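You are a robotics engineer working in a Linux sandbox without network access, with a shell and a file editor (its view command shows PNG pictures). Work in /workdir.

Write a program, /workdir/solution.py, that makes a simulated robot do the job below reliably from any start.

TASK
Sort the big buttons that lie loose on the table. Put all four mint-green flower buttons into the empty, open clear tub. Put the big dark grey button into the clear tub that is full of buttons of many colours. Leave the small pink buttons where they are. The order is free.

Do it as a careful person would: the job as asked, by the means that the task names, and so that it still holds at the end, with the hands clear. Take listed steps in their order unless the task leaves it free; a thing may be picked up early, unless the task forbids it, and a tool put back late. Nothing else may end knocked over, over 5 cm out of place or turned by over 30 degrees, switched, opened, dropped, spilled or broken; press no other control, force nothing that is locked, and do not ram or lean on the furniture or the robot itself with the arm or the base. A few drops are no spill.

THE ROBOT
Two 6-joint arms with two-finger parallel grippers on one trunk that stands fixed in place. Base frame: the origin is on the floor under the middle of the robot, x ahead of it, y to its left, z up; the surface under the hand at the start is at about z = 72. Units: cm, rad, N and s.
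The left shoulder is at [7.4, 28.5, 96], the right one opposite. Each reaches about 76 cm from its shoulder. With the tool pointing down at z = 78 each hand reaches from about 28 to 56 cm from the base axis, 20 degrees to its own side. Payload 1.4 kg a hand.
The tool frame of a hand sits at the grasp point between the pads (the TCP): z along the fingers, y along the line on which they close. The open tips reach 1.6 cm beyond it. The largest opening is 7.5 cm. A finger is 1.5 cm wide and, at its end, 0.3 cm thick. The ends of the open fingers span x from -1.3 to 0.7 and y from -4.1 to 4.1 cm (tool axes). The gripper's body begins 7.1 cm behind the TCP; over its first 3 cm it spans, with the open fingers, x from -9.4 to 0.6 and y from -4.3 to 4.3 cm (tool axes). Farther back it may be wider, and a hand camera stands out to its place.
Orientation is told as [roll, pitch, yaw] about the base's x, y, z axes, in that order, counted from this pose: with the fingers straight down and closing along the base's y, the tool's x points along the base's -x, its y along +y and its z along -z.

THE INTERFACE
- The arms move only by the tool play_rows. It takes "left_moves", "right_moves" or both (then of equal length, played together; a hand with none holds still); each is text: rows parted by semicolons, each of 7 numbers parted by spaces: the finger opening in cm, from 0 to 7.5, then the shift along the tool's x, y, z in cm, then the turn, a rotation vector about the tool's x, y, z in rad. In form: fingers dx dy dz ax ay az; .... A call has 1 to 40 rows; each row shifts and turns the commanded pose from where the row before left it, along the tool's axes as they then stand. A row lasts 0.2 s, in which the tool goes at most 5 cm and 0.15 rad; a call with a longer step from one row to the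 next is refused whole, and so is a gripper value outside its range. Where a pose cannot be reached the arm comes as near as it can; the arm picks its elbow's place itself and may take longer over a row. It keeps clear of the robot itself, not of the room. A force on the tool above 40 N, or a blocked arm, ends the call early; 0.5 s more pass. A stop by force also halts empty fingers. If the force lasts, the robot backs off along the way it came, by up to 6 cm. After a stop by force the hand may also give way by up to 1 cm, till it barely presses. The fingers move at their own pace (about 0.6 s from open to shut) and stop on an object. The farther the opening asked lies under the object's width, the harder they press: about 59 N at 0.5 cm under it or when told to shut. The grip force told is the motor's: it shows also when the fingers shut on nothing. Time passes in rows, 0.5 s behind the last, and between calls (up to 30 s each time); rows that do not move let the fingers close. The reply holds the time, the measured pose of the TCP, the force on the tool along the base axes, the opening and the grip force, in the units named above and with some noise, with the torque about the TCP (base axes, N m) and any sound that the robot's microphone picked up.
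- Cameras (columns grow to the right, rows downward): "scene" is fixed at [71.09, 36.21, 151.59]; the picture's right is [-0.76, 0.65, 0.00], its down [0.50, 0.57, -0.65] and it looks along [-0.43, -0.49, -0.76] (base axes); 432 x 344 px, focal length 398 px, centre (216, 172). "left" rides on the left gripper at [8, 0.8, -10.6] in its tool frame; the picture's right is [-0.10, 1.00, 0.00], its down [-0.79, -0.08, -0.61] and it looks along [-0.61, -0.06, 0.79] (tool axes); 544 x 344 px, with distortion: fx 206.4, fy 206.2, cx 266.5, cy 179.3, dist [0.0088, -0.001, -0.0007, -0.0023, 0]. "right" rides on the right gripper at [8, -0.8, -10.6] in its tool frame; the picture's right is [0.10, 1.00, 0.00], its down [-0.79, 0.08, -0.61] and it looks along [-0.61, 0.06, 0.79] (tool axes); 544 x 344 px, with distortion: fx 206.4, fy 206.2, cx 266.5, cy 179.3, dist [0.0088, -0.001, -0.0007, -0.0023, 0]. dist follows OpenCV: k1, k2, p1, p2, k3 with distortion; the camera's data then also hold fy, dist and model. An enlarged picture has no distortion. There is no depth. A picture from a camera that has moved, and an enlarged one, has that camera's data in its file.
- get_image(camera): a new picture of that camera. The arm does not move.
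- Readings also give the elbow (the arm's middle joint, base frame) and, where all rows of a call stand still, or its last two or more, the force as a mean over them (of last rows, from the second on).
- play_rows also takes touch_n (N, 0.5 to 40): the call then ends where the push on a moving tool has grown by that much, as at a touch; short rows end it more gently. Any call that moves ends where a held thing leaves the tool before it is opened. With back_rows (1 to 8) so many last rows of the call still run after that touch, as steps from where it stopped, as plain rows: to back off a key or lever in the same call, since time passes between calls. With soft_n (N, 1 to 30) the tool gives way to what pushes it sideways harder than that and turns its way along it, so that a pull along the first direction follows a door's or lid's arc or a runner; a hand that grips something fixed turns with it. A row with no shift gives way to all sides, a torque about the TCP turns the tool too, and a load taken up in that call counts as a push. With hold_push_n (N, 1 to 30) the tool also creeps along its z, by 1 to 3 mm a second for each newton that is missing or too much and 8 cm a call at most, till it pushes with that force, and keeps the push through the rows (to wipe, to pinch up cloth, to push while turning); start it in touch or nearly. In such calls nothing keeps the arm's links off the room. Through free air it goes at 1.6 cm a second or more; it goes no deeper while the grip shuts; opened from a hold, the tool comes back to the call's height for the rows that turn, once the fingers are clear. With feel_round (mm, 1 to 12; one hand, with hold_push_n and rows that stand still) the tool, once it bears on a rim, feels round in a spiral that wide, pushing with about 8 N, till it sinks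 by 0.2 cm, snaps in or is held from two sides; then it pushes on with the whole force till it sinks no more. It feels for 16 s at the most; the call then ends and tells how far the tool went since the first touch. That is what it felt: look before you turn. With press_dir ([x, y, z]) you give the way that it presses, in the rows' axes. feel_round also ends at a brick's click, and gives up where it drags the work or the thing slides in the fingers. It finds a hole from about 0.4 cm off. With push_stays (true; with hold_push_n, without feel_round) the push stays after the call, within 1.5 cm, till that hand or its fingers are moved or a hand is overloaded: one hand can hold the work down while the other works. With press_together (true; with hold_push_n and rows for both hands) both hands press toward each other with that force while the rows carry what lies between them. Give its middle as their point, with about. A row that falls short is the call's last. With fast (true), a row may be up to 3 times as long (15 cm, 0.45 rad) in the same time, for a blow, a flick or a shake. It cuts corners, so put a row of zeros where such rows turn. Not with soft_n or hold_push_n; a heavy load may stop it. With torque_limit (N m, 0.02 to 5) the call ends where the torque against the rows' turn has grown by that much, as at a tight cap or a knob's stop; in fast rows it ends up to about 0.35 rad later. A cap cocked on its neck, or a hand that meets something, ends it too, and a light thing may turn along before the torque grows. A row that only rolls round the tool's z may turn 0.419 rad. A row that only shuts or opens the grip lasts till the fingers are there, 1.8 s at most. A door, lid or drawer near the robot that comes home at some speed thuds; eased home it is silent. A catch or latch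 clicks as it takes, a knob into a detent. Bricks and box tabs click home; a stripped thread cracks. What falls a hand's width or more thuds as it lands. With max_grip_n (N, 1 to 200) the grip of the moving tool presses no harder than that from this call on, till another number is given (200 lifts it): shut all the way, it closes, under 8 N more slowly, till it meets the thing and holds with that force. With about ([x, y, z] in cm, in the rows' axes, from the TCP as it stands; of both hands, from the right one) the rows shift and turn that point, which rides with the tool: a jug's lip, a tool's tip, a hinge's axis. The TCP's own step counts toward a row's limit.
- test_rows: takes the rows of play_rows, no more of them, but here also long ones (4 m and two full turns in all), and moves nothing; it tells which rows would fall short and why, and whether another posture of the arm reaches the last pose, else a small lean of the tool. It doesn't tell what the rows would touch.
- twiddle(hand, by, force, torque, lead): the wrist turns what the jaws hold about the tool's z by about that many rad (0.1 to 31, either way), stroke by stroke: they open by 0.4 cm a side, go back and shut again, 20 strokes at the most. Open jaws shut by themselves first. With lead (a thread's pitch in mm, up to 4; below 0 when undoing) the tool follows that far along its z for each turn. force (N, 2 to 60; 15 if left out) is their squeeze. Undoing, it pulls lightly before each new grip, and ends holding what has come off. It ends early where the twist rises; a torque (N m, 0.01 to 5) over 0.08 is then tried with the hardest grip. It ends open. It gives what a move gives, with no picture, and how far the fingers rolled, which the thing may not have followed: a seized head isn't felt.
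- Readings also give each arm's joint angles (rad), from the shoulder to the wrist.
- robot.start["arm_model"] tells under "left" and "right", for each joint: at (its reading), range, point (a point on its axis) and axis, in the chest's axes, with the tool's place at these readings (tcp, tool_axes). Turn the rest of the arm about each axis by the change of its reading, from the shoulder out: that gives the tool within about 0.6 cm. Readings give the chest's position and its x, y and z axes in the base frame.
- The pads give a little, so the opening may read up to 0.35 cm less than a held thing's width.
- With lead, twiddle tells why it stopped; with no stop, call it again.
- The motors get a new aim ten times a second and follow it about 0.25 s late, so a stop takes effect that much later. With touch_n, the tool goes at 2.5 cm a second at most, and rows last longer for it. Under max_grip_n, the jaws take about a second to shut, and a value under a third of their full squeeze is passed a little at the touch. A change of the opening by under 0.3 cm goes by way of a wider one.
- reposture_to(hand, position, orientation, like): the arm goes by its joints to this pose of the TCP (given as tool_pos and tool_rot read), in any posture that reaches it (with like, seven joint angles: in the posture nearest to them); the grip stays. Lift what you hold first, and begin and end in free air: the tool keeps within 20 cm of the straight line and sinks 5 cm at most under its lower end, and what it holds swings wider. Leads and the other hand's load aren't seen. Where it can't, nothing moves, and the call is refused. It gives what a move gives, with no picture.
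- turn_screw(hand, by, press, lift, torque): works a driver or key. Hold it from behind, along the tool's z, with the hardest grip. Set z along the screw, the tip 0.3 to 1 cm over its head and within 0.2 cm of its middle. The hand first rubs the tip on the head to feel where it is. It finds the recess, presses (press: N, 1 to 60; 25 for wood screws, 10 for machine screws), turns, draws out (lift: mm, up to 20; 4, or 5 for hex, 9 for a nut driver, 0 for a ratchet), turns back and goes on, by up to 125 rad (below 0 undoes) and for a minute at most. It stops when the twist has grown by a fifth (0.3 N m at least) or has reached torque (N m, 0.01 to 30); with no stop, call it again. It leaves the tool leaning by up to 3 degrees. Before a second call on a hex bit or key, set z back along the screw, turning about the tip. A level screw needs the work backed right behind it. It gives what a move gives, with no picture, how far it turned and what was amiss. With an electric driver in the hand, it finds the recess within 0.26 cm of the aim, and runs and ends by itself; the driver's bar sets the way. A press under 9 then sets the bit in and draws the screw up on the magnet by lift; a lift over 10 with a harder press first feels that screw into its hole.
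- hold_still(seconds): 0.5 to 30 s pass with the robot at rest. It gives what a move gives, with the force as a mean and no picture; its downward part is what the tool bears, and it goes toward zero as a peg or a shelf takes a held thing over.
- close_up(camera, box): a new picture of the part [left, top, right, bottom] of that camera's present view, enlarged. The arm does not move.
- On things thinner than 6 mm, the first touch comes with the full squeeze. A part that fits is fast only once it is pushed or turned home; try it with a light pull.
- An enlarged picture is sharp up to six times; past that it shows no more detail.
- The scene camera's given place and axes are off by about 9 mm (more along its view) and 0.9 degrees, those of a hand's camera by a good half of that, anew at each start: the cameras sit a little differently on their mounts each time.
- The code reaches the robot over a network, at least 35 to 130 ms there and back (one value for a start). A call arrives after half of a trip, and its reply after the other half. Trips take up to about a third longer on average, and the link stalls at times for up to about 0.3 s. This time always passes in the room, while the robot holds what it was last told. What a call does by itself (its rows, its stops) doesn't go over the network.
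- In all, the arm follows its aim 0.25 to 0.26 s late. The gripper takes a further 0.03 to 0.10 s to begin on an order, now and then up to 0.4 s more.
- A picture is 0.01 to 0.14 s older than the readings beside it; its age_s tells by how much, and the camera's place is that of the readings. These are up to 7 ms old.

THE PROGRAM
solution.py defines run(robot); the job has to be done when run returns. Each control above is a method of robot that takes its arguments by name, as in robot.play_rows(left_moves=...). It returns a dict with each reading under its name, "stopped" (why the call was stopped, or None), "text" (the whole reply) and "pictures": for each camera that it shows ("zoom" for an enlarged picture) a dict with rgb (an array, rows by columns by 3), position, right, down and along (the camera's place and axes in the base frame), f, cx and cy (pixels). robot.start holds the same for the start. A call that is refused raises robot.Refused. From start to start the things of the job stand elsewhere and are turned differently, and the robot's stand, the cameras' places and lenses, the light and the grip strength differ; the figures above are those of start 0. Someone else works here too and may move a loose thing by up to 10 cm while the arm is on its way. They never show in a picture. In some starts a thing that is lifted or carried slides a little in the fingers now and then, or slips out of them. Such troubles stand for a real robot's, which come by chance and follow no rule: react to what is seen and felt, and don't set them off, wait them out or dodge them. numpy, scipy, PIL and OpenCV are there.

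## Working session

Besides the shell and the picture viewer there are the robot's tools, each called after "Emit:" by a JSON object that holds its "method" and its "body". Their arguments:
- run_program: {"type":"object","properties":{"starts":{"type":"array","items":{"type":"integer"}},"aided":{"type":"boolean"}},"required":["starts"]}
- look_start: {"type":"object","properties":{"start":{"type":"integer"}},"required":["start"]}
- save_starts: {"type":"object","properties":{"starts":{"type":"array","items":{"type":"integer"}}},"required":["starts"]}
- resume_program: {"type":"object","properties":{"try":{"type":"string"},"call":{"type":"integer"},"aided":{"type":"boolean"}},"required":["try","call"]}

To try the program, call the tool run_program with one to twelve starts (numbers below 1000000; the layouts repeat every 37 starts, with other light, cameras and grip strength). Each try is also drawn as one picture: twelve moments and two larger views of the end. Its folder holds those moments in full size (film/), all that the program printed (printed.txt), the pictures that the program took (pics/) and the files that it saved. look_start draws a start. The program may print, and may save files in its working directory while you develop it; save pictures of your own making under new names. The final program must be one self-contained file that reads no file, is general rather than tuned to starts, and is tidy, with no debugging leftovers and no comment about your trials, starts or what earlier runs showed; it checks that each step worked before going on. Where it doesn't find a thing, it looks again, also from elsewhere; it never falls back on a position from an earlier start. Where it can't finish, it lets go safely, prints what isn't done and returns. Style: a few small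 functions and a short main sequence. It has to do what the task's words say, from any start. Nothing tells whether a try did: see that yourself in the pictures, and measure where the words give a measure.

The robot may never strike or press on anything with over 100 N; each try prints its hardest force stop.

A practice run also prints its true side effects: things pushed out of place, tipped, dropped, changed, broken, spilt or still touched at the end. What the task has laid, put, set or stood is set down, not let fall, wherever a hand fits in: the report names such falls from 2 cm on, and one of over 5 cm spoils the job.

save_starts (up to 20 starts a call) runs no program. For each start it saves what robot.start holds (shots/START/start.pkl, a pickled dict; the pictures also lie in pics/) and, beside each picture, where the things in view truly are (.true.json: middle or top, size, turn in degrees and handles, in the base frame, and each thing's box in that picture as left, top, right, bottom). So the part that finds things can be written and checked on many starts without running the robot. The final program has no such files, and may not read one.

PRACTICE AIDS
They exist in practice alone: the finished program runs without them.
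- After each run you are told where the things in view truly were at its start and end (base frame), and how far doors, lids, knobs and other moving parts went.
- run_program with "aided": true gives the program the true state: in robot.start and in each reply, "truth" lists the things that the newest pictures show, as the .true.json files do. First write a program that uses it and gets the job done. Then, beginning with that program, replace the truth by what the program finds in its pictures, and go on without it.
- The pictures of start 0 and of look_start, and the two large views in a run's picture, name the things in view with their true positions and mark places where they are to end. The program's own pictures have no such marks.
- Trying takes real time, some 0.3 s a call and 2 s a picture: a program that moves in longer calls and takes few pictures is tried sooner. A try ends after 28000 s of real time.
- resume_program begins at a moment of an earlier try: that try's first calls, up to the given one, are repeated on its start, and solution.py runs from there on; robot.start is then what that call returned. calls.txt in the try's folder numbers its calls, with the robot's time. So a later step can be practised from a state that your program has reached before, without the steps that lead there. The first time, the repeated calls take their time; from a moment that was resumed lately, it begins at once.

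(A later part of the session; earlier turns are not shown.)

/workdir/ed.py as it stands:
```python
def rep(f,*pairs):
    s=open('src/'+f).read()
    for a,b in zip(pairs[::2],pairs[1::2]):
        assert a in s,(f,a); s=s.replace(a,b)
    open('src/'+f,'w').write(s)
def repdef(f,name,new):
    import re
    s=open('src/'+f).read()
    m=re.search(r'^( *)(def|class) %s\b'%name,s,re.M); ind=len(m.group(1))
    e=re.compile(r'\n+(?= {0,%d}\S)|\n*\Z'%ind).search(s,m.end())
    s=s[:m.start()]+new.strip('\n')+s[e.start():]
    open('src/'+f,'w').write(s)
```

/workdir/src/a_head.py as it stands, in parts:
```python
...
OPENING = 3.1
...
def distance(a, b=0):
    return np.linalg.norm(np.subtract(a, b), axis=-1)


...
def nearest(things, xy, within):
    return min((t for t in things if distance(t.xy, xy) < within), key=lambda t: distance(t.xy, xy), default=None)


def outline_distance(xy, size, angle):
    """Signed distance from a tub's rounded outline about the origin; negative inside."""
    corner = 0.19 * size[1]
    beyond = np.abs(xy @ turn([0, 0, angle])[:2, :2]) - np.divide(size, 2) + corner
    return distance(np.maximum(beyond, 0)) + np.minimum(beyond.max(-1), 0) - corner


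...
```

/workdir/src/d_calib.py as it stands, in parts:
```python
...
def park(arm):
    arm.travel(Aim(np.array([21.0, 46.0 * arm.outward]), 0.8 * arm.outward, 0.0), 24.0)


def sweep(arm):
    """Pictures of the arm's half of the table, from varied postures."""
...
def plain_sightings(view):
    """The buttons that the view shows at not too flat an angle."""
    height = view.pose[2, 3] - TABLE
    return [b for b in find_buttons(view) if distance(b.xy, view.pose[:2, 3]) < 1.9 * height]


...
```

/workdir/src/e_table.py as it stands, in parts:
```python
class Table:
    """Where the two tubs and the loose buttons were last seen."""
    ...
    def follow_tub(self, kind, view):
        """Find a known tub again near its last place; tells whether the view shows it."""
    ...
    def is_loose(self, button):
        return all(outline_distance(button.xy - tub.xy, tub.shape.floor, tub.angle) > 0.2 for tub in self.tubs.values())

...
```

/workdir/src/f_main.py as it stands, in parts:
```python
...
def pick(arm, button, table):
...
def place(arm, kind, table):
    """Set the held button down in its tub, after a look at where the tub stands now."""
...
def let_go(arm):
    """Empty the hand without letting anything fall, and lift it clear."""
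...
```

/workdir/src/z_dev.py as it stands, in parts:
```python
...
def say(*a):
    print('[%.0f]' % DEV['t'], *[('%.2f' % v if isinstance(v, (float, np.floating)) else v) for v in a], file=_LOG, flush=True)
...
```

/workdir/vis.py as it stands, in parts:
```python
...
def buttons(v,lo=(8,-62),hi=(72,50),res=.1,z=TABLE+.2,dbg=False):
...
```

```bash
cd /workdir && cat src/c_arm.py src/d_calib.py
```

```text
# ---------------------------------------------------------------- moving

class Arm:
    """One arm with its hand camera; poses are true ones, that is corrected by the calibration."""

    MOVING = [0, 1, 3, 4, 5, 6]

    def __init__(self, robot, side):
        self.robot, self.side, self.outward = robot, side, 1 if side == "left" else -1
        model = {key: np.array(value, float) for key, value in robot.start["arm_model"][side].items()}
        chest = frame(np.transpose(robot.start["chest axes"]), robot.start["chest position"])
        self.axes = model["axis"][self.MOVING] @ chest[:3, :3].T
        self.points = carried(chest, model["point"][self.MOVING])
        self.rest, self.limits = model["at"][self.MOVING], model["range"][self.MOVING].T
        self.rest_pose = chest @ frame(model["tool_axes"].T, model["tcp"])
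        self.offsets, self.mount, self.sag = np.zeros(6), np.eye(4), 0.0
        self.grip = OPENING
        self.read(robot.start)

    def forward(self, joints, jacobian=False):
        pose, columns = np.eye(4), []
        for axis, point, angle in zip(self.axes, self.points, joints - self.rest):
            columns.append((pose[:3, :3] @ axis, carried(pose, point)))
            rotation = turn(axis * angle)
            pose = pose @ frame(rotation, point - rotation @ point)
        pose = pose @ self.rest_pose
        if not jacobian:
            return pose
        axes, points = np.swapaxes(columns, 0, 1)
        return pose, np.c_[np.cross(axes, pose[:3, 3] - points) / 20, axes].T

    def inverse(self, goal, joints):
        """The joint angles near the given ones that reach the goal, or None."""
        for _ in range(30):
            pose, jacobian = self.forward(joints, jacobian=True)
            miss = np.r_[(goal - pose)[:3, 3] / 20, turn_vector(goal[:3, :3] @ pose[:3, :3].T)]
            if distance(miss) < 3e-4:
                return joints
            step = np.linalg.solve(jacobian.T @ jacobian + 1e-3 * np.eye(6), jacobian.T @ miss)
            joints = joints + step / max(1, 2 * np.abs(step).max())
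        return None

    def true_pose(self, joints):
        return frame(np.eye(3), [0, 0, -self.sag]) @ self.forward(joints + self.offsets)

    def bearing(self, xy):
        return np.arctan2(*(xy - self.points[0, :2])[::-1])

    def posture(self, aim, height, margin=0.0):
        """The joint readings at the aim, or None where they are not this far within their limits."""
        goal = frame(np.eye(3), [0, 0, self.sag]) @ tool_pose(aim, height)
        joints = self.inverse(goal, np.r_[self.bearing(aim.xy) * self.axes[0, 2], 0.7, 1.7, 0.7, 1.57, 0])
        if joints is None:
            return None
        joints = joints - self.offsets
        low = self.limits[0] + margin * np.array([1, 1, 3.5, 1, 1, 1])      # keep the elbow bent
        return joints if ((joints > low) & (joints < self.limits[1] - margin)).all() else None

    def read(self, reply):
        roll, pitch, yaw = reply[self.side + "_tool_rot"]
        rotation = turn([0, 0, yaw]) @ turn([0, pitch, 0]) @ turn([roll, 0, 0]) @ turn([0, np.pi, 0])
        told = np.array(reply[self.side + "_joint angles"])[self.MOVING]
        exact = self.inverse(frame(rotation, reply[self.side + "_tool_pos"]), told)
        self.joints = told if exact is None else exact
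        self.width = reply[self.side + "_gripper_width"]

    @property
    def pose(self):
        return self.true_pose(self.joints)

    @property
    def height(self):
        return carried(self.pose, finger_points(self.width))[:, 2].min() - TABLE

    @property
    def holds(self):
        return self.grip == 0 and self.width > 0.15

    def miss(self, aim):
        return distance(tool_pose(aim, self.height)[:2, 3], self.pose[:2, 3])

    def rows(self, aim, height, step, start=None):
        """Rows that swing the joints evenly to the aim while the height changes steadily."""
        ends = [self.joints if start is None else start, self.posture(aim, height)]
        if ends[1] is None:
            raise Trouble(f"the {self.side} arm cannot reach {np.round(aim.xy)}")
        levels = [self.true_pose(joints)[2, 3] for joints in ends]
        for points in count(2):
            path = [frame(np.eye(3), [0, 0, z - self.true_pose(joints)[2, 3]]) @ self.forward(joints)
                    for joints, z in zip(np.linspace(*ends, points), np.linspace(*levels, points))]
            rows = np.array([[*move[:3, 3], *turn_vector(move)] for move in np.linalg.solve(path[:-1], path[1:])])
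            if distance(rows[:, :3]).max() <= step and distance(rows[:, 3:]).max() <= 0.14:
                return list(rows)

    def text(self, rows):
        return {self.side + "_moves": "; ".join(" ".join(f"{v:.4f}" for v in (self.grip, *row)) for row in rows)}

    def play(self, rows, **options):
        """Play the rows and come to rest; tells whether nothing stopped them."""
        rows = [*rows, np.zeros(6)]
        for first in range(0, len(rows), 40):
            reply = self.robot.play_rows(**self.text(rows[first:first + 40]), **options)
            self.read(reply)
            trace(self, rows, reply, options)  #D
            if reply["stopped"]:
                return False
        return True

    def move(self, aim, height, step=3.5, **options):
        self.last_aim = aim, height  #D
        return self.play(self.rows(aim, height, step), **options)

    def shift_up(self, rise, step=1.0, **options):
        steps = int(abs(rise) / step) + 1
        return self.play([np.r_[self.forward(self.joints)[2, :3] * rise / steps, 0, 0, 0]] * steps, **options)

        self.grip = opening
        self.play([np.zeros(6)])

    def rise(self):
        for _ in range(3):
            if self.height < TRAVEL_HEIGHT - 1.0:
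                self.shift_up(TRAVEL_HEIGHT - self.height)

    def travel(self, aim, height=TRAVEL_HEIGHT):
        self.rise()
        if not self.move(aim, height):
            raise Trouble(f"the {self.side} arm was stopped on its way")

    def can_go(self, aim, *heights):
        """Whether the arm gets to the aim at these heights in turn, well clear of its limits and its body."""
        postures = [self.posture(aim, height, margin=0.14) for height in heights]
        if any(posture is None for posture in postures):
            return False
        rows = [row for height, start in zip(heights, [None, *postures]) for row in self.rows(aim, height, 5, start)]
        return len(rows) <= 40 and "would fall short" not in self.robot.test_rows(**self.text(rows))["text"]

    def correct(self, view):
        in_hand = np.linalg.solve(self.forward(view.joints), view.told_pose)
        view.pose = self.true_pose(view.joints) @ self.mount @ in_hand

    def look(self, close=False):
        """A view from the hand, or an enlarged one of the fingertips, with the gripper masked out."""
        if close:
            view = View(self.robot.close_up(camera=self.side, box=[160, 62, 374, 197])["pictures"]["zoom"])
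        else:
            view = View(self.robot.get_image(camera=self.side)["pictures"][self.side])
        view.arm, view.joints = self, self.joints
        self.correct(view)
        for side in (-1, 1):
            view.hide(carried(self.pose, finger_points(self.width, [side])))
        view.hide(carried(self.pose, list(product((-9.4, FINGER_BACK), (-5, 5), (-5.6, -12)))))
        keep(view, close)  #D
        return view


# ---------------------------------------------------------------- surveying

def park(arm):
    arm.travel(Aim(np.array([21.0, 46.0 * arm.outward]), 0.8 * arm.outward, 0.0), 24.0)


def sweep(arm):
    """Pictures of the arm's half of the table, from varied postures."""
    views = []
    for x, y, height, heading, tilt in ((31, 38, 24, 0, 0), (41, 32, 21, 0, 0.3), (38, 24, 14, 1.3, 0),
                                        (32, 8, 20, 0.7, 0), (28, 8, 24, -0.3, 0), (46, 10, 17, -0.3, 0.35),
                                        (35, 12, 16, -1.8, 0), (31, 20, 10, -0.4, 0.1)):
        aim = Aim(np.array([x, y * arm.outward], float), heading * arm.outward, tilt)
        if arm.posture(aim, height) is not None and arm.move(aim, height):
            views.append(arm.look())
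    park(arm)
    return views


def plain_sightings(view):
    """The buttons that the view shows at not too flat an angle."""
    height = view.pose[2, 3] - TABLE
    return [b for b in find_buttons(view) if distance(b.xy, view.pose[:2, 3]) < 1.9 * height]


def calibrate(arms, scene, views):
    """Fit joint offsets and camera mounts so that all pictures agree on the buttons and show the fingertips right.

    Corrects the arms and the views in place and returns the scene camera's correction.
    """
    views = [scene, *views]
    sightings = [plain_sightings(view) for view in views]
    pixels = [view.pixel(np.reshape([[*b.xy, BUTTON_Z] for b in seen], (-1, 3))) for view, seen in zip(views, sightings)]
    kinds = [100 * list(BUTTON_AREA).index(b.kind) for seen in sightings for b in seen]
    if len(kinds) < 8:
        raise Trouble("too few buttons are in sight")
    spread = np.array([0.1 + (view.arm is not None) * 0.006 * distance([*b.xy, TABLE], view.pose[:3, 3]) ** 2
                       / (view.pose[2, 3] - TABLE) for view, seen in zip(views, sightings) for b in seen])
    own = [[view for view in views if view.arm is arm] for arm in arms]
    tips = [(group[0], *find_fingertips(group)) for group in own if group]
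    likely = np.r_[[0.012] * 3, [0.8] * 3, ([0.02, 0.04, 0.04, 0.06, 0.04, 0.06] + [0.007] * 3 + [0.35] * 3) * len(arms)]

    def places(unknowns):
        errors = (unknowns * likely).reshape(-1, 6)
        scene.pose = scene.told_pose @ frame(turn(errors[0, :3]), errors[0, 3:])
        for arm, offsets, mount in zip(arms, errors[1::2], errors[2::2]):
            arm.offsets, arm.mount = offsets, frame(turn(mount[:3]), mount[3:])
        for view in views[1:]:
            view.arm.correct(view)
        return np.vstack([view.on_table(seen) for view, seen in zip(views, pixels)])

    def misfit(unknowns, average, slack):
        xy = places(unknowns)
        apart = (xy - average @ xy) / (spread[:, None] * slack)
        fingers = [view.pixel(carried(view.arm.true_pose(view.joints), corners)) - seen
                   for view, corners, seen in tips]
        return np.r_[(apart / (1 + distance(apart)[:, None] ** 2 / 4) ** 0.35).ravel(), np.ravel(fingers) / 0.4, unknowns]

    unknowns = np.zeros(len(likely))
    for gap in (7, 5, 3.5, 2.5, 2, 1.5, 1.5):
        groups = fclusterdata(np.c_[places(unknowns), kinds], gap, "distance", method="average")
        weights = (groups[:, None] == groups) / spread ** 2
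        unknowns = least_squares(misfit, unknowns, args=(weights / weights.sum(1)[:, None], gap / 1.5), max_nfev=12).x
    say('calib n', len(kinds), 'groups', sorted(Counter(groups).values()), 'rms', np.std(misfit(unknowns, weights / weights.sum(1)[:, None], 1)[:2 * len(kinds)]), 'x', unknowns.round(1))  #D
    places(unknowns)
    return np.linalg.solve(scene.told_pose, scene.pose)
```

```bash
cd /workdir && cat src/e_table.py src/f_main.py src/z_dev.py build.py ed.py lib.py
```

```text
class Table:
    """Where the two tubs and the loose buttons were last seen."""

    def __init__(self, robot, arms):
        self.robot, self.arms = robot, arms
        self.tubs, self.buttons = {}, []
        for arm in arms:
            park(arm)
        scene = sharp_scene(robot)
        keep(scene, 'scene')  #D
        views = [view for arm in arms for view in sweep(arm)]
        self.scene_error = calibrate(arms, scene, views)
        for kind in ("grey", "mint"):
            self.identify_tub(kind, [scene, *views])
        self.list_buttons([scene, *views])

    def scene(self):
        for arm in self.arms:
            park(arm)
        view = sharp_scene(self.robot)
        view.pose = view.told_pose @ self.scene_error
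        keep(view, 'scene')  #D
        return view

    def identify_tub(self, kind, views):
        """Go and look at likely places; lids and the closed tub with its contents fail the second look."""
        def suits(tub):
            return tub.fit > 0.33 and tub.speckle > 0.35 if kind == "grey" else tub.fit > 0.45 and tub.speckle < 0.12

        checked = []
        for view in views:
            for guess in sorted(filter(suits, find_tubs(view, TUB_SHAPE[kind])), key=lambda tub: -tub.fit)[:3]:
                arm = self.arms[0 if guess.xy[1] > 0 else 1]
                aim = first_possible(arm, [Aim(guess.xy, arm.bearing(guess.xy), tilt) for tilt in (0, 0.3, 0.6)], 12)
                say('tub guess', kind, guess[1:])  #D
                if aim and not nearest(checked, guess.xy, 1.5):
                    checked.append(guess)
                    arm.travel(aim, 12)
                    tub = nearest(find_tubs(arm.look(), guess.shape, around(guess.xy, 14)), guess.xy, 1.5)
                    say('tub check', kind, tub and tub[1:])  #D
                    park(arm)
                    if tub and suits(tub):
                        self.tubs[kind] = tub
                        return
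        raise Trouble(f"the tub for the {kind} buttons was not found")

    def follow_tub(self, kind, view):
        """Find a known tub again near its last place; tells whether the view shows it."""
        old = self.tubs[kind]
        tubs = [tub for tub in find_tubs(view, old.shape, around(old.xy, 20))
                if distance(tub.xy, old.xy) < 12 and (tub.speckle > 0.33) == (kind == "grey")]
        say('follow', kind, old.xy, [tub[1:] for tub in tubs])  #D
        tubs = [tub for tub in tubs if tub.fit > (0.3 if distance(tub.xy, old.xy) < 1.2 else 0.38 if kind == "grey" else 0.5)]
        if tubs:
            self.tubs[kind] = max(tubs, key=lambda tub: tub.fit + 0.2 * (distance(tub.xy, old.xy) < 1.2))
        return bool(tubs)

    def is_loose(self, button):
        return all(outline_distance(button.xy - tub.xy, tub.shape.floor, tub.angle) > 0.2 for tub in self.tubs.values())

    def list_buttons(self, views):
        self.buttons = []
        for view in views:
            self.buttons += [b for b in plain_sightings(view) if self.is_loose(b) and not nearest(self.buttons, b.xy, 1.4)]
        say('buttons', [(b.kind, b.xy, round(b.area, 1)) for b in self.buttons])  #D

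    def look_again(self, missing):
        """Survey anew with the scene camera, and with the hands if it does not show all that is missing."""
        scene = self.scene()
        for kind in self.tubs:
            self.follow_tub(kind, scene)
        self.list_buttons([scene])
        if missing - Counter(button.kind for button in self.buttons):
            self.list_buttons([scene, *(view for arm in self.arms for view in sweep(arm))])


# ---------------------------------------------------------------- planning

def stances(arm, xy):
    return [Aim(xy, arm.bearing(xy) + swing, tilt)
            for swing in np.linspace(-1.9, 1.9, 21) for tilt in (-0.3, 0, 0.15, 0.3, 0.45, 0.6)]


def first_possible(arm, aims, *heights):
    return next((aim for aim in aims if arm.can_go(aim, *heights)), None)


def shortfall(gaps, wanted):
    return max(0.0, wanted - np.min(gaps)) ** 2


def awkwardness(arm, aim):
    """Cost of leaning or swinging the hand, and of bringing it or its camera near the robot's body."""
    hand = carried(tool_pose(aim, 0), [[9, 2, -11], [9, -2, -11], [-9.4, 4.5, -8], [-9.4, -4.5, -8]])
    return 2 * abs(aim.tilt) + 0.25 * abs(aim.heading - arm.bearing(aim.xy)) + 0.3 * shortfall(hand[:, 0], 15.5)


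def tub_gaps(points, tub, inside):
    """How far each point keeps from the tub's wall, coming from above."""
    out = outline_distance(points[:, :2] - tub.xy, tub.shape.rim, tub.angle)
    above = points[:, 2] - TABLE - tub.shape.height
    return np.maximum(above, -out - 0.3 + 0.22 * np.minimum(above, 0) if inside else out)


def plan_grasp(arm, button, table, view=None):
    """The aim that keeps the fingers clearest of tubs, other buttons and whatever else has edges in the view."""
    fingers = np.vstack([finger_points(OPENING), finger_points(2.0)])
    others = [b for b in table.buttons if 1.0 < distance(b.xy, button.xy) < 5]
    box, clutter = around(button.xy, 6), np.zeros((120, 120))
    if view:
        clutter = distance(edges(view, box, BUTTON_Z, 0.1)[0])
        clutter = blur(cv2.circle(clutter, (60, 60), 13, 0, -1), 4)

    def cost(aim):
        points = carried(tool_pose(aim, 0), fingers)
        tips = points[points[:, 2] < TABLE + 0.8, :2]
        return (awkwardness(arm, aim) + 6 * clutter.T[tuple(np.int32((tips - box[0]) / 0.1).T)].max()
                + sum(2 * shortfall(tub_gaps(points, tub, inside=False), 1.6) for tub in table.tubs.values())
                + sum(6 * shortfall(distance(tips, b.xy) - np.sqrt(BUTTON_AREA[b.kind] / np.pi), 1.0) for b in others))

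    aim = first_possible(arm, sorted(stances(arm, button.xy), key=cost), TRAVEL_HEIGHT, 0)
    if aim is None:
        raise Trouble(f"a {button.kind} button is out of reach")
    say('grasp plan', aim.xy, 'swing', aim.heading - arm.bearing(aim.xy), 'tilt', aim.tilt, 'cost', cost(aim))  #D
    return aim


def plan_release(arm, tub, contents=()):
    """The aim that keeps the fingers clearest of the tub's wall, on a free part of its floor."""
    fingers = finger_points(2.4)

    def cost(aim):
        points = carried(tool_pose(aim, tub.shape.filled_to + 0.3), fingers)
        return (awkwardness(arm, aim) + 2 * shortfall(tub_gaps(points, tub, inside=True), 1.8)
                + 0.02 * distance(aim.xy, tub.xy) + sum(0.4 * shortfall(distance(b.xy, aim.xy), 2.1) for b in contents))

    spots = tub.xy + np.array(list(product(np.linspace(-2.8, 2.8, 9), np.linspace(-1.5, 1.5, 5)))) @ turn([0, 0, -tub.angle])[:2, :2]
    aims = sorted((aim for spot in spots for aim in stances(arm, spot)), key=cost)
    aim = first_possible(arm, aims, TRAVEL_HEIGHT, tub.shape.filled_to)
    if aim is None:
        raise Trouble("a tub is out of reach")
    say('release plan', aim.xy - tub.xy, 'swing', aim.heading - arm.bearing(aim.xy), 'tilt', aim.tilt, 'cost', cost(aim), 'gap', tub_gaps(carried(tool_pose(aim, tub.shape.filled_to + 0.3), fingers), tub, True).min())  #D
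    return aim


# ---------------------------------------------------------------- doing

def lower(arm, aim, height):
    """Go down in short steps, steering onto the aim; tells whether something held the hand up first.

    Friction blurs the force reading, so contact is told by the hand no longer following its command.
    """
    lost = -0.9         # the joints' friction takes up this much when the hand turns downward
    for _ in range(30):
        before = arm.height
        if before < height + 0.2:
            return False
        step = np.clip(0.55 * (before - max(height, 0.5)), 0.42, 3)
        arm.move(aim, before - step, step=0.5, touch_n=16)
        sunk = before - arm.height
        lost = 0 if sunk > 0.4 * step else lost + min(step - sunk, 0.45)
        if lost > 0.65:
            break
    return True


def sight(arm, button, within, close=False):
    view = arm.look(close)
    seen = find_buttons(view, around(button.xy, within + 4), 0.05 if close else 0.1)
    say('sight', button.xy, [(b.kind, b.xy - button.xy, round(b.area, 2)) for b in seen if distance(b.xy, button.xy) < within])  #D
    return view, seen


def hover(arm, button, table):
    """Bring the hand over the button as it lies now, turned for the grasp."""
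    aim = plan_grasp(arm, button, table)
    for _ in range(4):
        arm.travel(aim)
        view, seen = sight(arm, button, 12)
        for kind, tub in table.tubs.items():
            if distance(tub.xy, button.xy) < 20:
                table.follow_tub(kind, view)
        seen = list(filter(table.is_loose, seen))
        table.buttons = seen + [b for b in table.buttons if b is not button and not nearest(seen, b.xy, 1.5)]
        expected, button = button, nearest([b for b in seen if b.kind == button.kind], button.xy, 12)
        if button is None:
            raise Trouble(f"a {expected.kind} button is not where it was")
        aim = plan_grasp(arm, button, table, view)
        if distance(button.xy, expected.xy) < 2:
            arm.travel(aim)
            return button, aim
    raise Trouble("a button keeps changing its place")


def straddle(arm, button, aim):
    """Set the open fingertips on the table on either side of the button."""
    def relocate():
        found = nearest([b for b in sight(arm, button, 2, close=True)[1] if b.kind == button.kind], button.xy, 1.5)
        if found is None:
            raise Trouble(f"no {button.kind} button is under the fingers")
        return aim._replace(xy=found.xy)

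    if lower(arm, aim, 1.8):
        raise Trouble("the fingers met something above the table")
    aim = relocate()
    for _ in range(4):
        lower(arm, aim, -1.5)
        say('TOUCH', arm.height, 'sag', arm.sag)  #D
        arm.sag += arm.height
        aim = relocate()
        miss = np.abs((tool_pose(aim, 0) - arm.pose)[:2, 3] @ turn([0, 0, aim.heading])[:2, :2])
        say('MISS', miss)  #D
        if miss[0] < 0.25 and miss[1] < 0.5:
            return
        arm.shift_up(3.0)
    raise Trouble("the fingers did not come to rest beside the button")


def pick(arm, button, table):
    arm.grip = OPENING
    button, aim = hover(arm, button, table)
    straddle(arm, button, aim)
    arm.set_grip(0)
    say('GRIP', arm.width)  #D
    arm.look(True)  #D
    if arm.holds:
        arm.move(aim, TRAVEL_HEIGHT, step=1.2)
    arm.look(True)  #D
    if not arm.holds:
        raise Trouble(f"a {button.kind} button was not held")
    table.buttons = [b for b in table.buttons if b is not button]


def place(arm, kind, table):
    """Set the held button down in its tub, after a look at where the tub stands now."""
    for _ in range(4):
        expected = table.tubs[kind]
        arm.travel(plan_release(arm, expected))
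        view = arm.look()
        if not table.follow_tub(kind, view):
            table.follow_tub(kind, table.scene())
        elif distance(table.tubs[kind].xy, expected.xy) < 2:
            break
    else:
        raise Trouble(f"the tub for the {kind} buttons is not where it was")
    tub = table.tubs[kind]
    contents = [b for b in find_buttons(view, around(tub.xy, 8)) if b.kind == "mint"]
    aim = plan_release(arm, tub, contents)
    arm.travel(aim)
    lower(arm, aim, tub.shape.filled_to + 0.2)
    say('RELEASE', arm.height, arm.miss(aim), len(contents))  #D
    if arm.height > tub.shape.filled_to + 1.5 or not arm.holds:
        raise Trouble(f"a {kind} button did not get down into its tub")
    arm.look()  #D
    arm.set_grip(arm.width + 0.9)
    arm.move(aim, TRAVEL_HEIGHT, step=1.2)
    arm.look()  #D


def let_go(arm):
    """Empty the hand without letting anything fall, and lift it clear."""
    if arm.holds:
        arm.shift_up(-arm.height, step=0.4, touch_n=8)
    if arm.grip == 0:
        arm.set_grip(2.5)
    arm.rise()


def sort_buttons(robot, arms, missing):
    table = Table(robot, arms)
    for _ in range(8):
        for kind, arm in zip(("grey", "mint"), arms):
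            try:
                while button := nearest([b for b in table.buttons if b.kind == kind], table.tubs[kind].xy, 100):
                    pick(arm, button, table)
                    place(arm, kind, table)
                    missing[kind] -= 1
            except Trouble as trouble:
                print(f"Looking again: {trouble}.")
                say('TROUBLE', trouble)  #D
                let_go(arm)
            park(arm)
        table.look_again(missing)
        if not any(b.kind in WANTED for b in table.buttons):
            return


def run(robot):
    arms = [Arm(robot, side) for side in ("left", "right")]
    missing = Counter(WANTED)
    try:
        sort_buttons(robot, arms, missing)
    except (Trouble, robot.Refused) as trouble:
        print(f"Stopped: {trouble}.")
        for arm in arms:
            let_go(arm)
    print(f"Not seen in their tubs: {dict(+missing)}." if +missing else "All big buttons are sorted.")


import pickle, time as _time
np.set_printoptions(legacy='1.25', precision=2, suppress=True, linewidth=220)
_LOG = open('dev.txt', 'w')
DEV = dict(views=[], truth=None, t=0)
def say(*a):
    print('[%.0f]' % DEV['t'], *[('%.2f' % v if isinstance(v, (float, np.floating)) else v) for v in a], file=_LOG, flush=True)
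def keep(view, tag):
    DEV['views'].append(dict(tag=tag, t=DEV['t'], rgb=np.uint8(np.clip(np.exp(view.image) - 7.5, 0, 255)), free=view.free, lens=view.lens, view=view, told_pose=view.told_pose,
        side=view.arm.side if view.arm else None, joints=view.joints, width=view.arm.width if view.arm else None, tool=view.arm.pose if view.arm else None, truth=DEV['truth']))
    say('   view', len(DEV['views']) - 1, tag)
def trace(arm, rows, reply, options):
    DEV['t'] = reply['time']
    aim, h = getattr(arm, 'last_aim', (None, None))
    e = ''
    if aim:
        d = np.linalg.solve(tool_pose(aim, arm.height), arm.pose); e = '%s %s' % (d[:2, 3], np.degrees(turn_vector(d)).round(1))
    say('   ', arm.side[0], len(rows), 'dz %.2f' % sum(r[2] for r in rows), 'h', arm.height, 'err', e, 'w', arm.width, 'F', reply[arm.side + '_force'], options or '', (reply['stopped'] or '')[:110], [(k, v) for k, v in reply.items() if 'sound' in k or 'short' in k or 'heard' in k] or '')
class Spy:
    def __init__(s, r): s.r = r; s.start = r.start; s.Refused = r.Refused
    def __getattr__(s, n):
        def f(**k):
            o = getattr(s.r, n)(**k)
            if o.get('pictures') and o.get('truth'): DEV['truth'] = [t for t in o['truth'] if 'spare' in t['name'] or 'tub' in t['name']]
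            if n == 'test_rows' and 'every row' not in o['text']: say('    test', o['text'][:150].replace('\n', ' '))
            return o
        return f
_run = run
def run(robot):
    t0 = _time.process_time()
    try: _run(Spy(robot))
    finally:
        for d in DEV['views']: d['pose'] = d.pop('view').pose
        pickle.dump(({k: v for k, v in robot.start.items()}, DEV['views']), open('log.pkl', 'wb'))
        say('cpu %.0f' % (_time.process_time() - t0), DEV.get('sum', ''))
import sys,glob
final='final' in sys.argv
files=[f for f in sorted(glob.glob('src/*.py')) if not(final and 'z_dev' in f)]
s=''.join(open(f).read() for f in files)
if final: s=''.join(l for l in s.splitlines(True) if not l.rstrip().endswith('#D')).rstrip()+'\n'
open('solution.py','w').write(s); compile(s,'s','exec'); print(len(s.splitlines()),'lines')
def rep(f,*pairs):
    s=open('src/'+f).read()
    for a,b in zip(pairs[::2],pairs[1::2]):
        assert a in s,(f,a); s=s.replace(a,b)
    open('src/'+f,'w').write(s)
def repdef(f,name,new):
    import re
    s=open('src/'+f).read()
    m=re.search(r'^( *)(def|class) %s\b'%name,s,re.M); ind=len(m.group(1))
    e=re.compile(r'\n+(?= {0,%d}\S)|\n*\Z'%ind).search(s,m.end())
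    s=s[:m.start()]+new.strip('\n')+s[e.start():]
    open('src/'+f,'w').write(s)
from mont import *
import glob,re,time
src=''.join(open(f).read() for f in sorted(glob.glob('src/*.py')) if 'z_dev' not in f)
exec(src)
say=print; keep=trace=lambda *a:None
np.set_printoptions(precision=2,suppress=True,linewidth=200)
def loadrun(run):
    st,V=pickle.load(open(f'runs/{run}/log.pkl','rb'))
    class R: start=st
    arms={s:Arm(R,s) for s in('left','right')}
    out=[]
    for d in V:
        v=View.__new__(View); v.__dict__.update(d); v.image=np.log(d['rgb']+8.,dtype='f4'); v.arm=arms.get(d['side']); out.append(v)
    return st,list(arms.values()),out
def show(run,ids,n=3,path='v/a.png',mask=True,scale=1):
    V=loadrun(run)[2]; ims=[]
    for i in ids:
        im=V[i].rgb.copy()
        if mask: cv2.drawContours(im,cv2.findContours(1-V[i].free,0,1)[0],-1,(255,255,0),1)
        if V[i].tag=='scene' and len(ids)>2: im=cv2.resize(im,(432,344),interpolation=cv2.INTER_AREA)
        if scale!=1: im=cv2.resize(im,None,fx=scale,fy=scale,interpolation=cv2.INTER_AREA)
        cv2.putText(im,str(i),(5,25),0,.8,(255,0,0),2); ims.append(im)
    mont(ims,n,path)
if __name__=='__main__':
    ids=[int(a) for a in sys.argv[2:]]; show(sys.argv[1],ids,min(3,len(ids)))
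```

```bash
cd /workdir && cat > e1.py <<'EOF'
from ed import *
repdef('e_table.py','list_buttons','''
    def list_buttons(self, views):
        """The loose buttons that more than one view shows, the best attested first."""
        seen = [button for view in views for button in plain_sightings(view) if self.is_loose(button)]
        votes = [sum(b.kind == button.kind and distance(b.xy, button.xy) < 1.0 for b in seen) for button in seen]
        self.buttons = []
        for vote, button in sorted(zip(votes, seen), key=lambda pair: -pair[0]):
            if vote > 1 and not nearest(self.buttons, button.xy, 1.4):
                self.buttons.append(button)
                say('button', button.kind, button.xy, round(button.area, 1), vote)  #D
''')
repdef('e_table.py','look_again','''
    def look_again(self):
        scene = self.scene()
        for kind in self.tubs:
            self.follow_tub(kind, scene)
        self.list_buttons([scene, *(view for arm in self.arms for view in sweep(arm))])
''')
rep('e_table.py','''        return all(outline_distance(button.xy - tub.xy, tub.shape.floor, tub.angle) > 0.2 for tub in self.tubs.values())''',
'''        return all(outline_distance(button.xy - tub.xy, tub.shape.floor, tub.angle) > tub.shape.filled_to
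                   for tub in self.tubs.values())''')
repdef('f_main.py','sort_buttons','''
def sort_buttons(robot, arms, missing):
    table = Table(robot, arms)
    for _ in range(6):
        for kind, arm in zip(("grey", "mint"), arms):
            for button in [b for b in table.buttons if b.kind == kind][:missing[kind]]:
                try:
                    pick(arm, button, table)
                    place(arm, kind, table)
                    missing[kind] -= 1
                except Trouble as trouble:
                    print(f"To be tried again: {trouble}.")
                    say('TROUBLE', trouble)  #D
                    let_go(arm)
            park(arm)
        if not +missing:
            return
        table.look_again()
''')
rep('f_main.py','''    arm.grip = OPENING
    button, aim''','''    arm.grip, arm.sag = OPENING, 0.0
    button, aim''',
'6 * clutter.T','2.5 * clutter.T')
EOF
python3 e1.py && python3 build.py
```

```text
816 lines
```

Emit:
{"method": "run_program", "body": {"starts": [0,9,14,19], "aided": true}}

```text
start 0: the program ran to its end; ended at 411 s after 325 calls; force stops 0; side effects: none; picture: runs/008_start0/film.png
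truly, at the start (base frame, cm): 18 mm spare flower button middle [42.6, -15.3, 72.2], turned -51.0 degrees; sorting tub middle [53.5, -22.4, 74.0], turned -106.0 degrees; 18 mm spare flower button middle [41.2, -6.1, 72.2], turned 104.0 degrees; 18 mm spare flower button middle [31.0, -28.1, 72.2], turned -48.0 degrees; 18 mm spare flower button middle [25.5, -37.0, 72.2], turned 71.0 degrees; 18 mm spare button middle [33.7, 27.7, 72.2], turned -22.0 degrees; mixed button tub top [37.9, 5.1, 72.2], turned -67.0 degrees; 15 mm flower button middle [32.7, 6.3, 73.1], turned -30.0 degrees; 12.5 mm flower button middle [31.5, 5.4, 72.7], turned 14.0 degrees; 12.5 mm flower button middle [32.4, 3.5, 72.6], turned -38.0 degrees; 15 mm flower button middle [32.7, 6.1, 72.8], turned 14.0 degrees; 10 mm button middle [32.9, 2.3, 72.6], turned -133.0 degrees; 12.5 mm domed button middle [33.8, 4.6, 72.8], turned 159.0 degrees; 12.5 mm domed button middle [32.6, 4.6, 72.5], turned -167.0 degrees; 15 mm button middle [34.2, 2.4, 72.8], turned 74.0 degrees; 12.5 mm button middle [33.9, 5.8, 72.7], turned -59.0 degrees
truly, at the end (base frame, cm): 18 mm spare flower button middle [50.6, -22.2, 72.4], turned -178.0 degrees; sorting tub middle [53.5, -22.4, 74.0], turned -106.0 degrees; 18 mm spare flower button middle [53.9, -22.5, 72.7], turned 140.0 degrees; 18 mm spare flower button middle [53.4, -24.2, 72.4], turned -121.0 degrees; 18 mm spare button middle [39.3, 7.7, 73.4], turned -23.0 degrees; mixed button tub top [37.9, 5.1, 72.2], turned -67.0 degrees; sorting tub lid middle [53.5, -37.5, 72.3], turned -6.0 degrees; shirt button tub lid middle [58.0, -49.0, 75.9], turned -82.0 degrees
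To be tried again: no grey button is under the fingers.
To be tried again: a button keeps changing its place.
All big buttons are sorted.

start 9: the program ran to its end; ended at 464 s after 365 calls; force stops 0; side effects: none; picture: runs/008_start9/film.png
truly, at the start (base frame, cm): 18 mm spare flower button middle [47.9, -14.3, 72.2], turned -147.0 degrees; sorting tub middle [35.4, -31.4, 74.0], turned 47.0 degrees; 18 mm spare flower button middle [31.0, -19.5, 72.2], turned 112.0 degrees; 18 mm spare flower button middle [39.9, -16.5, 72.2], turned 19.0 degrees; 18 mm spare flower button middle [34.5, -45.1, 72.2], turned 161.0 degrees; 18 mm spare button middle [59.2, 16.0, 72.2], turned 29.0 degrees; mixed button tub top [38.2, 9.4, 72.2], turned -177.0 degrees; 15 mm flower button middle [35.3, 7.3, 73.0], turned -146.0 degrees; 15 mm button middle [35.4, 4.8, 72.7], turned 94.0 degrees; 15 mm button middle [36.1, 3.7, 72.7], turned -8.0 degrees; 12.5 mm domed button middle [35.4, 9.4, 73.2], turned 115.0 degrees; 12.5 mm domed button middle [36.6, 5.2, 73.0], turned -1.0 degrees; 12.5 mm domed button middle [36.4, 5.8, 72.8], turned -32.0 degrees; 15 mm domed button middle [35.8, 8.8, 73.0], turned -41.0 degrees; mixed button tub middle [38.2, 9.4, 74.3], turned -177.0 degrees; 15 mm flower button middle [37.6, 4.4, 72.8], turned 123.0 degrees
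truly, at the end (base frame, cm): 18 mm spare flower button middle [33.6, -29.7, 72.4], turned 74.0 degrees; sorting tub middle [35.5, -31.4, 74.0], turned 47.0 degrees; 18 mm spare flower button middle [35.0, -33.6, 72.4], turned 147.0 degrees; 18 mm spare flower button middle [35.3, -30.9, 72.4], turned -128.0 degrees; 18 mm spare flower button middle [33.9, -31.6, 72.5], turned -119.0 degrees; 18 mm spare button middle [38.3, 9.1, 73.3], turned -97.0 degrees; mixed button tub top [38.2, 9.4, 72.2], turned -177.0 degrees; 15 mm domed button middle [35.5, 15.0, 72.5], turned -110.0 degrees; 10 mm button middle [37.3, 15.1, 72.6], turned 116.0 degrees; 15 mm flower button middle [35.5, 13.9, 72.4], turned -4.0 degrees; 12.5 mm flower button middle [38.6, 15.2, 72.6], turned -148.0 degrees; 15 mm domed button middle [35.8, 13.6, 72.7], turned 0.0 degrees; 15 mm button middle [37.0, 13.8, 72.8], turned -37.0 degrees; 12.5 mm button middle [37.2, 14.3, 72.4], turned 135.0 degrees; 12.5 mm flower button middle [34.9, 12.9, 72.8], turned -33.0 degrees; 12.5 mm flower button middle [38.4, 14.3, 72.4], turned -48.0 degrees
To be tried again: no grey button is under the fingers.
To be tried again: no grey button is under the fingers.
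All big buttons are sorted.

start 14: the program ran to its end; ended at 813 s after 598 calls; force stops 0; side effects: none; picture: runs/008_start14/film.png
truly, at the start (base frame, cm): 18 mm spare flower button middle [42.4, -4.7, 72.2], turned -53.0 degrees; sorting tub middle [51.1, -16.9, 74.0], turned -147.0 degrees; 18 mm spare flower button middle [31.8, 3.1, 72.2], turned 130.0 degrees; 18 mm spare flower button middle [22.7, -15.3, 72.2], turned -178.0 degrees; 18 mm spare flower button middle [46.1, -34.0, 72.2], turned 152.0 degrees; 18 mm spare button middle [49.0, 19.2, 72.2], turned -167.0 degrees; mixed button tub top [36.2, 20.2, 72.2], turned -162.0 degrees; 15 mm flower button middle [34.0, 17.3, 73.0], turned -131.0 degrees; 15 mm button middle [34.8, 15.0, 72.7], turned 109.0 degrees; 12.5 mm domed button middle [35.8, 15.7, 73.0], turned 14.0 degrees; 15 mm button middle [35.7, 14.1, 72.7], turned 8.0 degrees; 12.5 mm domed button middle [35.4, 16.3, 72.8], turned -16.0 degrees; 12.5 mm domed button middle [33.5, 19.5, 73.2], turned 130.0 degrees; 15 mm flower button middle [36.9, 15.2, 72.8], turned 139.0 degrees; 15 mm flower button middle [35.2, 16.5, 72.5], turned -46.0 degrees; mixed button tub middle [36.2, 20.2, 74.3], turned -162.0 degrees
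truly, at the end (base frame, cm): 18 mm spare flower button middle [49.9, -15.5, 72.4], turned 148.0 degrees; sorting tub middle [51.2, -16.8, 74.0], turned -147.0 degrees; 18 mm spare flower button middle [51.2, -17.4, 72.4], turned 155.0 degrees; 18 mm spare flower button middle [51.9, -19.0, 72.4], turned -147.0 degrees; 18 mm spare flower button middle [51.0, -17.1, 72.7], turned 180.0 degrees; 18 mm spare button middle [49.0, 19.2, 72.2], turned -167.0 degrees; mixed button tub top [36.2, 20.2, 72.2], turned -162.0 degrees; 15 mm domed button middle [32.1, 24.8, 72.5], turned -95.0 degrees; 10 mm button middle [33.8, 25.4, 72.6], turned 132.0 degrees; 12.5 mm flower button middle [35.0, 25.8, 72.6], turned -133.0 degrees; 15 mm button middle [33.8, 24.1, 72.8], turned -21.0 degrees; 15 mm flower button middle [32.3, 23.8, 72.4], turned 12.0 degrees; 15 mm domed button middle [32.7, 23.6, 72.7], turned 15.0 degrees; 12.5 mm button middle [33.9, 24.6, 72.4], turned 150.0 degrees; 12.5 mm flower button middle [37.0, 26.5, 72.7], turned -81.0 degrees; 12.5 mm flower button middle [35.1, 24.9, 72.4], turned -33.0 degrees
To be tried again: no grey button is under the fingers.
To be tried again: no grey button is under the fingers.
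To be tried again: no grey button is under the fingers.
To be tried again: no grey button is under the fingers.
To be tried again: no grey button is under the fingers.
To be tried again: no grey button is under the fingers.
Not seen in their tubs: {'grey': 1}.

start 19: the program ran to its end; ended at 339 s after 251 calls; force stops 1, the hardest at 40 N; side effects: none; picture: runs/008_start19/film.png
truly, at the start (base frame, cm): 18 mm spare flower button middle [28.3, -9.0, 72.2], turned 120.0 degrees; sorting tub middle [46.7, -17.7, 74.0], turned 139.0 degrees; 18 mm spare flower button middle [23.5, -4.0, 72.2], turned 177.0 degrees; 18 mm spare flower button middle [25.2, 1.4, 72.2], turned -2.0 degrees; 18 mm spare flower button middle [35.7, -37.4, 72.2], turned -90.0 degrees; 18 mm spare button middle [28.5, 28.1, 72.2], turned -91.0 degrees; mixed button tub top [37.6, 10.6, 72.2], turned 167.0 degrees; mixed button tub middle [37.6, 10.6, 74.3], turned 167.0 degrees; 15 mm flower button middle [34.2, 9.4, 73.0], turned -162.0 degrees; 12.5 mm domed button middle [34.9, 7.0, 73.0], turned -17.0 degrees; 12.5 mm domed button middle [34.9, 11.4, 73.2], turned 99.0 degrees; 15 mm button middle [33.7, 6.9, 72.7], turned 77.0 degrees; 12.5 mm domed button middle [34.9, 7.7, 72.8], turned -48.0 degrees; 15 mm button middle [34.0, 5.7, 72.7], turned -24.0 degrees; 15 mm domed button middle [35.1, 10.7, 73.0], turned -57.0 degrees; 15 mm flower button middle [35.6, 6.0, 72.8], turned 107.0 degrees
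truly, at the end (base frame, cm): 18 mm spare flower button middle [47.0, -17.9, 72.4], turned 82.0 degrees; sorting tub middle [46.8, -17.8, 74.0], turned 139.0 degrees; 18 mm spare flower button middle [45.1, -19.6, 72.4], turned 139.0 degrees; 18 mm spare flower button middle [45.9, -17.9, 72.6], turned 11.0 degrees; 18 mm spare flower button middle [45.2, -19.6, 72.7], turned 66.0 degrees; 18 mm spare button middle [36.1, 11.5, 73.3], turned 169.0 degrees; mixed button tub top [37.6, 10.6, 72.2], turned 167.0 degrees; 15 mm domed button middle [36.5, 16.7, 72.5], turned -126.0 degrees; 15 mm flower button middle [36.2, 15.7, 72.4], turned -20.0 degrees; 12.5 mm flower button middle [35.3, 14.8, 72.8], turned -49.0 degrees; 15 mm domed button middle [36.4, 15.3, 72.7], turned -16.0 degrees; 10 mm button middle [38.3, 16.3, 72.6], turned 100.0 degrees; 15 mm button middle [37.6, 15.2, 72.8], turned -53.0 degrees; 12.5 mm button middle [37.9, 15.6, 72.4], turned 119.0 degrees; 12.5 mm button middle [36.5, 14.3, 72.8], turned -154.0 degrees; 12.5 mm button middle [35.4, 14.1, 72.4], turned 76.0 degrees
All big buttons are sorted.
```

```bash
cd /workdir && grep -v '^\[[0-9]*\]     [lr] ' runs/008_start14/dev.txt | grep -v 'view [0-9]* False' | head -60 | cut -c1-220
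```

```text
[7]    view 0 scene
[55] calib n 68 groups [1, 1, 1, 2, 5, 7, 7, 7, 7, 7, 11, 12] rms 0.40 x [-1.6 -0.3 -0.6  0.3  0.8  0.  -0.1  0.1 -0.3  0.2  0.7 -0.9  0.4  0.4  0.2  1.6  0.2 -2.   1.1 -0.4  0.3 -0.7  0.2  0.5  0.2  1.2 -0.5  1.2 -0.7  
[55] tub guess grey (array([36.4, 20.8]), 1.8849555921538759, 0.6354127, 0.49906576)
[72] tub check grey (array([36.4, 20.8]), 1.8849555921538759, 0.7021698, 0.615348)
[76] tub guess mint (array([ 51.6, -16. ]), 2.1642082724729685, 0.82640386, 0.030747917)
[82] tub check mint (array([ 52.2, -15.8]), 2.1642082724729685, 0.8121079, 0.042291693)
[87] button mint [42.69 -4.09] 2.10 12
[87] button mint [32.03  3.6 ] 2.00 11
[87] button grey [48.71 20.07] 2.30 9
[87] button mint [ 23.28 -14.78] 2.00 8
[87] button pink [54.14 19.58] 1.00 7
[87] button pink [51.54 21.48] 0.90 7
[87] button pink [52.06 17.36] 1.00 6
[87] button mint [ 46.82 -33.14] 2.00 5
[87] grasp plan [48.71 20.07] swing 0.19 tilt 0 cost 0.05
[98] sight [48.71 20.07] [('pink', array([ 5.52, -0.55]), 0.99), ('pink', array([ 3.51, -2.79]), 0.99), ('grey', array([ 0.42, -0.31]), 2.23)]
[98] follow grey [36.4 20.8] []
[98] grasp plan [49.12 19.77] swing 0.38 tilt 0 cost 1.63
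[106]    view 20 True
[106] sight [49.12 19.77] [('grey', array([ 0.24, -0.06]), 2.53)]
[112] TOUCH 0.16 sag 0.00
[112]    view 21 True
[112] sight [49.12 19.77] []
[112] TROUBLE no grey button is under the fingers
[120] grasp plan [42.69 -4.09] swing 0.00 tilt 0 cost 0.00
[125] sight [42.69 -4.09] [('mint', array([0.44, 0.3 ]), 1.94)]
[125] follow mint [ 52.2 -15.8] [(array([ 52. , -15.8]), 2.1642082724729685, 0.73590803, 0.05225824)]
[125] grasp plan [43.13 -3.79] swing 1.14 tilt 0 cost 0.97
[136]    view 23 True
[136] sight [43.13 -3.79] [('mint', array([-0.11,  0.06]), 2.23)]
[140] TOUCH 0.47 sag 0.00
[140]    view 24 True
[140] sight [43.13 -3.79] [('mint', array([-0.06, -0.16]), 2.02)]
[140] MISS [0.22 0.  ]
[142] GRIP 1.55
[142]    view 25 True
[144]    view 26 True
[144] release plan [-0.78  1.16] swing -1.33 tilt 0 cost 1.35 gap 1.10
[152] follow mint [ 52.  -15.8] [(array([ 51.8, -15.8]), 2.1642082724729685, 0.62699366, 0.07306506)]
[152] release plan [-0.78  1.16] swing -1.33 tilt 0 cost 1.34 gap 1.10
[161] RELEASE 0.43 0.41 0
[164] grasp plan [32.03  3.6 ] swing 0.00 tilt 0 cost 0.00
[168] sight [32.03  3.6 ] [('mint', array([0.25, 0.34]), 1.93)]
[168] follow grey [36.4 20.8] []
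[168] grasp plan [32.28  3.94] swing 0.76 tilt 0 cost 0.82
[178]    view 31 True
[178] sight [32.28  3.94] [('mint', array([-0.12,  0.07]), 2.01)]
[183] TOUCH 0.60 sag 0.00
[183]    view 32 True
[183] sight [32.28  3.94] [('mint', array([-0.06, -0.24]), 2.11)]
[183] MISS [0.29 0.03]
[193] TOUCH -0.03 sag 0.60
[193]    view 33 True
[193] sight [32.28  3.94] [('mint', array([ 0.1 , -0.35]), 2.13)]
[193] MISS [0.13 0.17]
[194] GRIP 1.57
[194]    view 34 True
[196]    view 35 True
[196] release plan [-0.78  1.16] swing -1.33 tilt 0 cost 1.34 gap 1.10
[204] follow mint [ 51.8 -15.8] [(array([ 51.8, -15.8]), 2.1642082724729685, 0.6188673, 0.12822285)]
```

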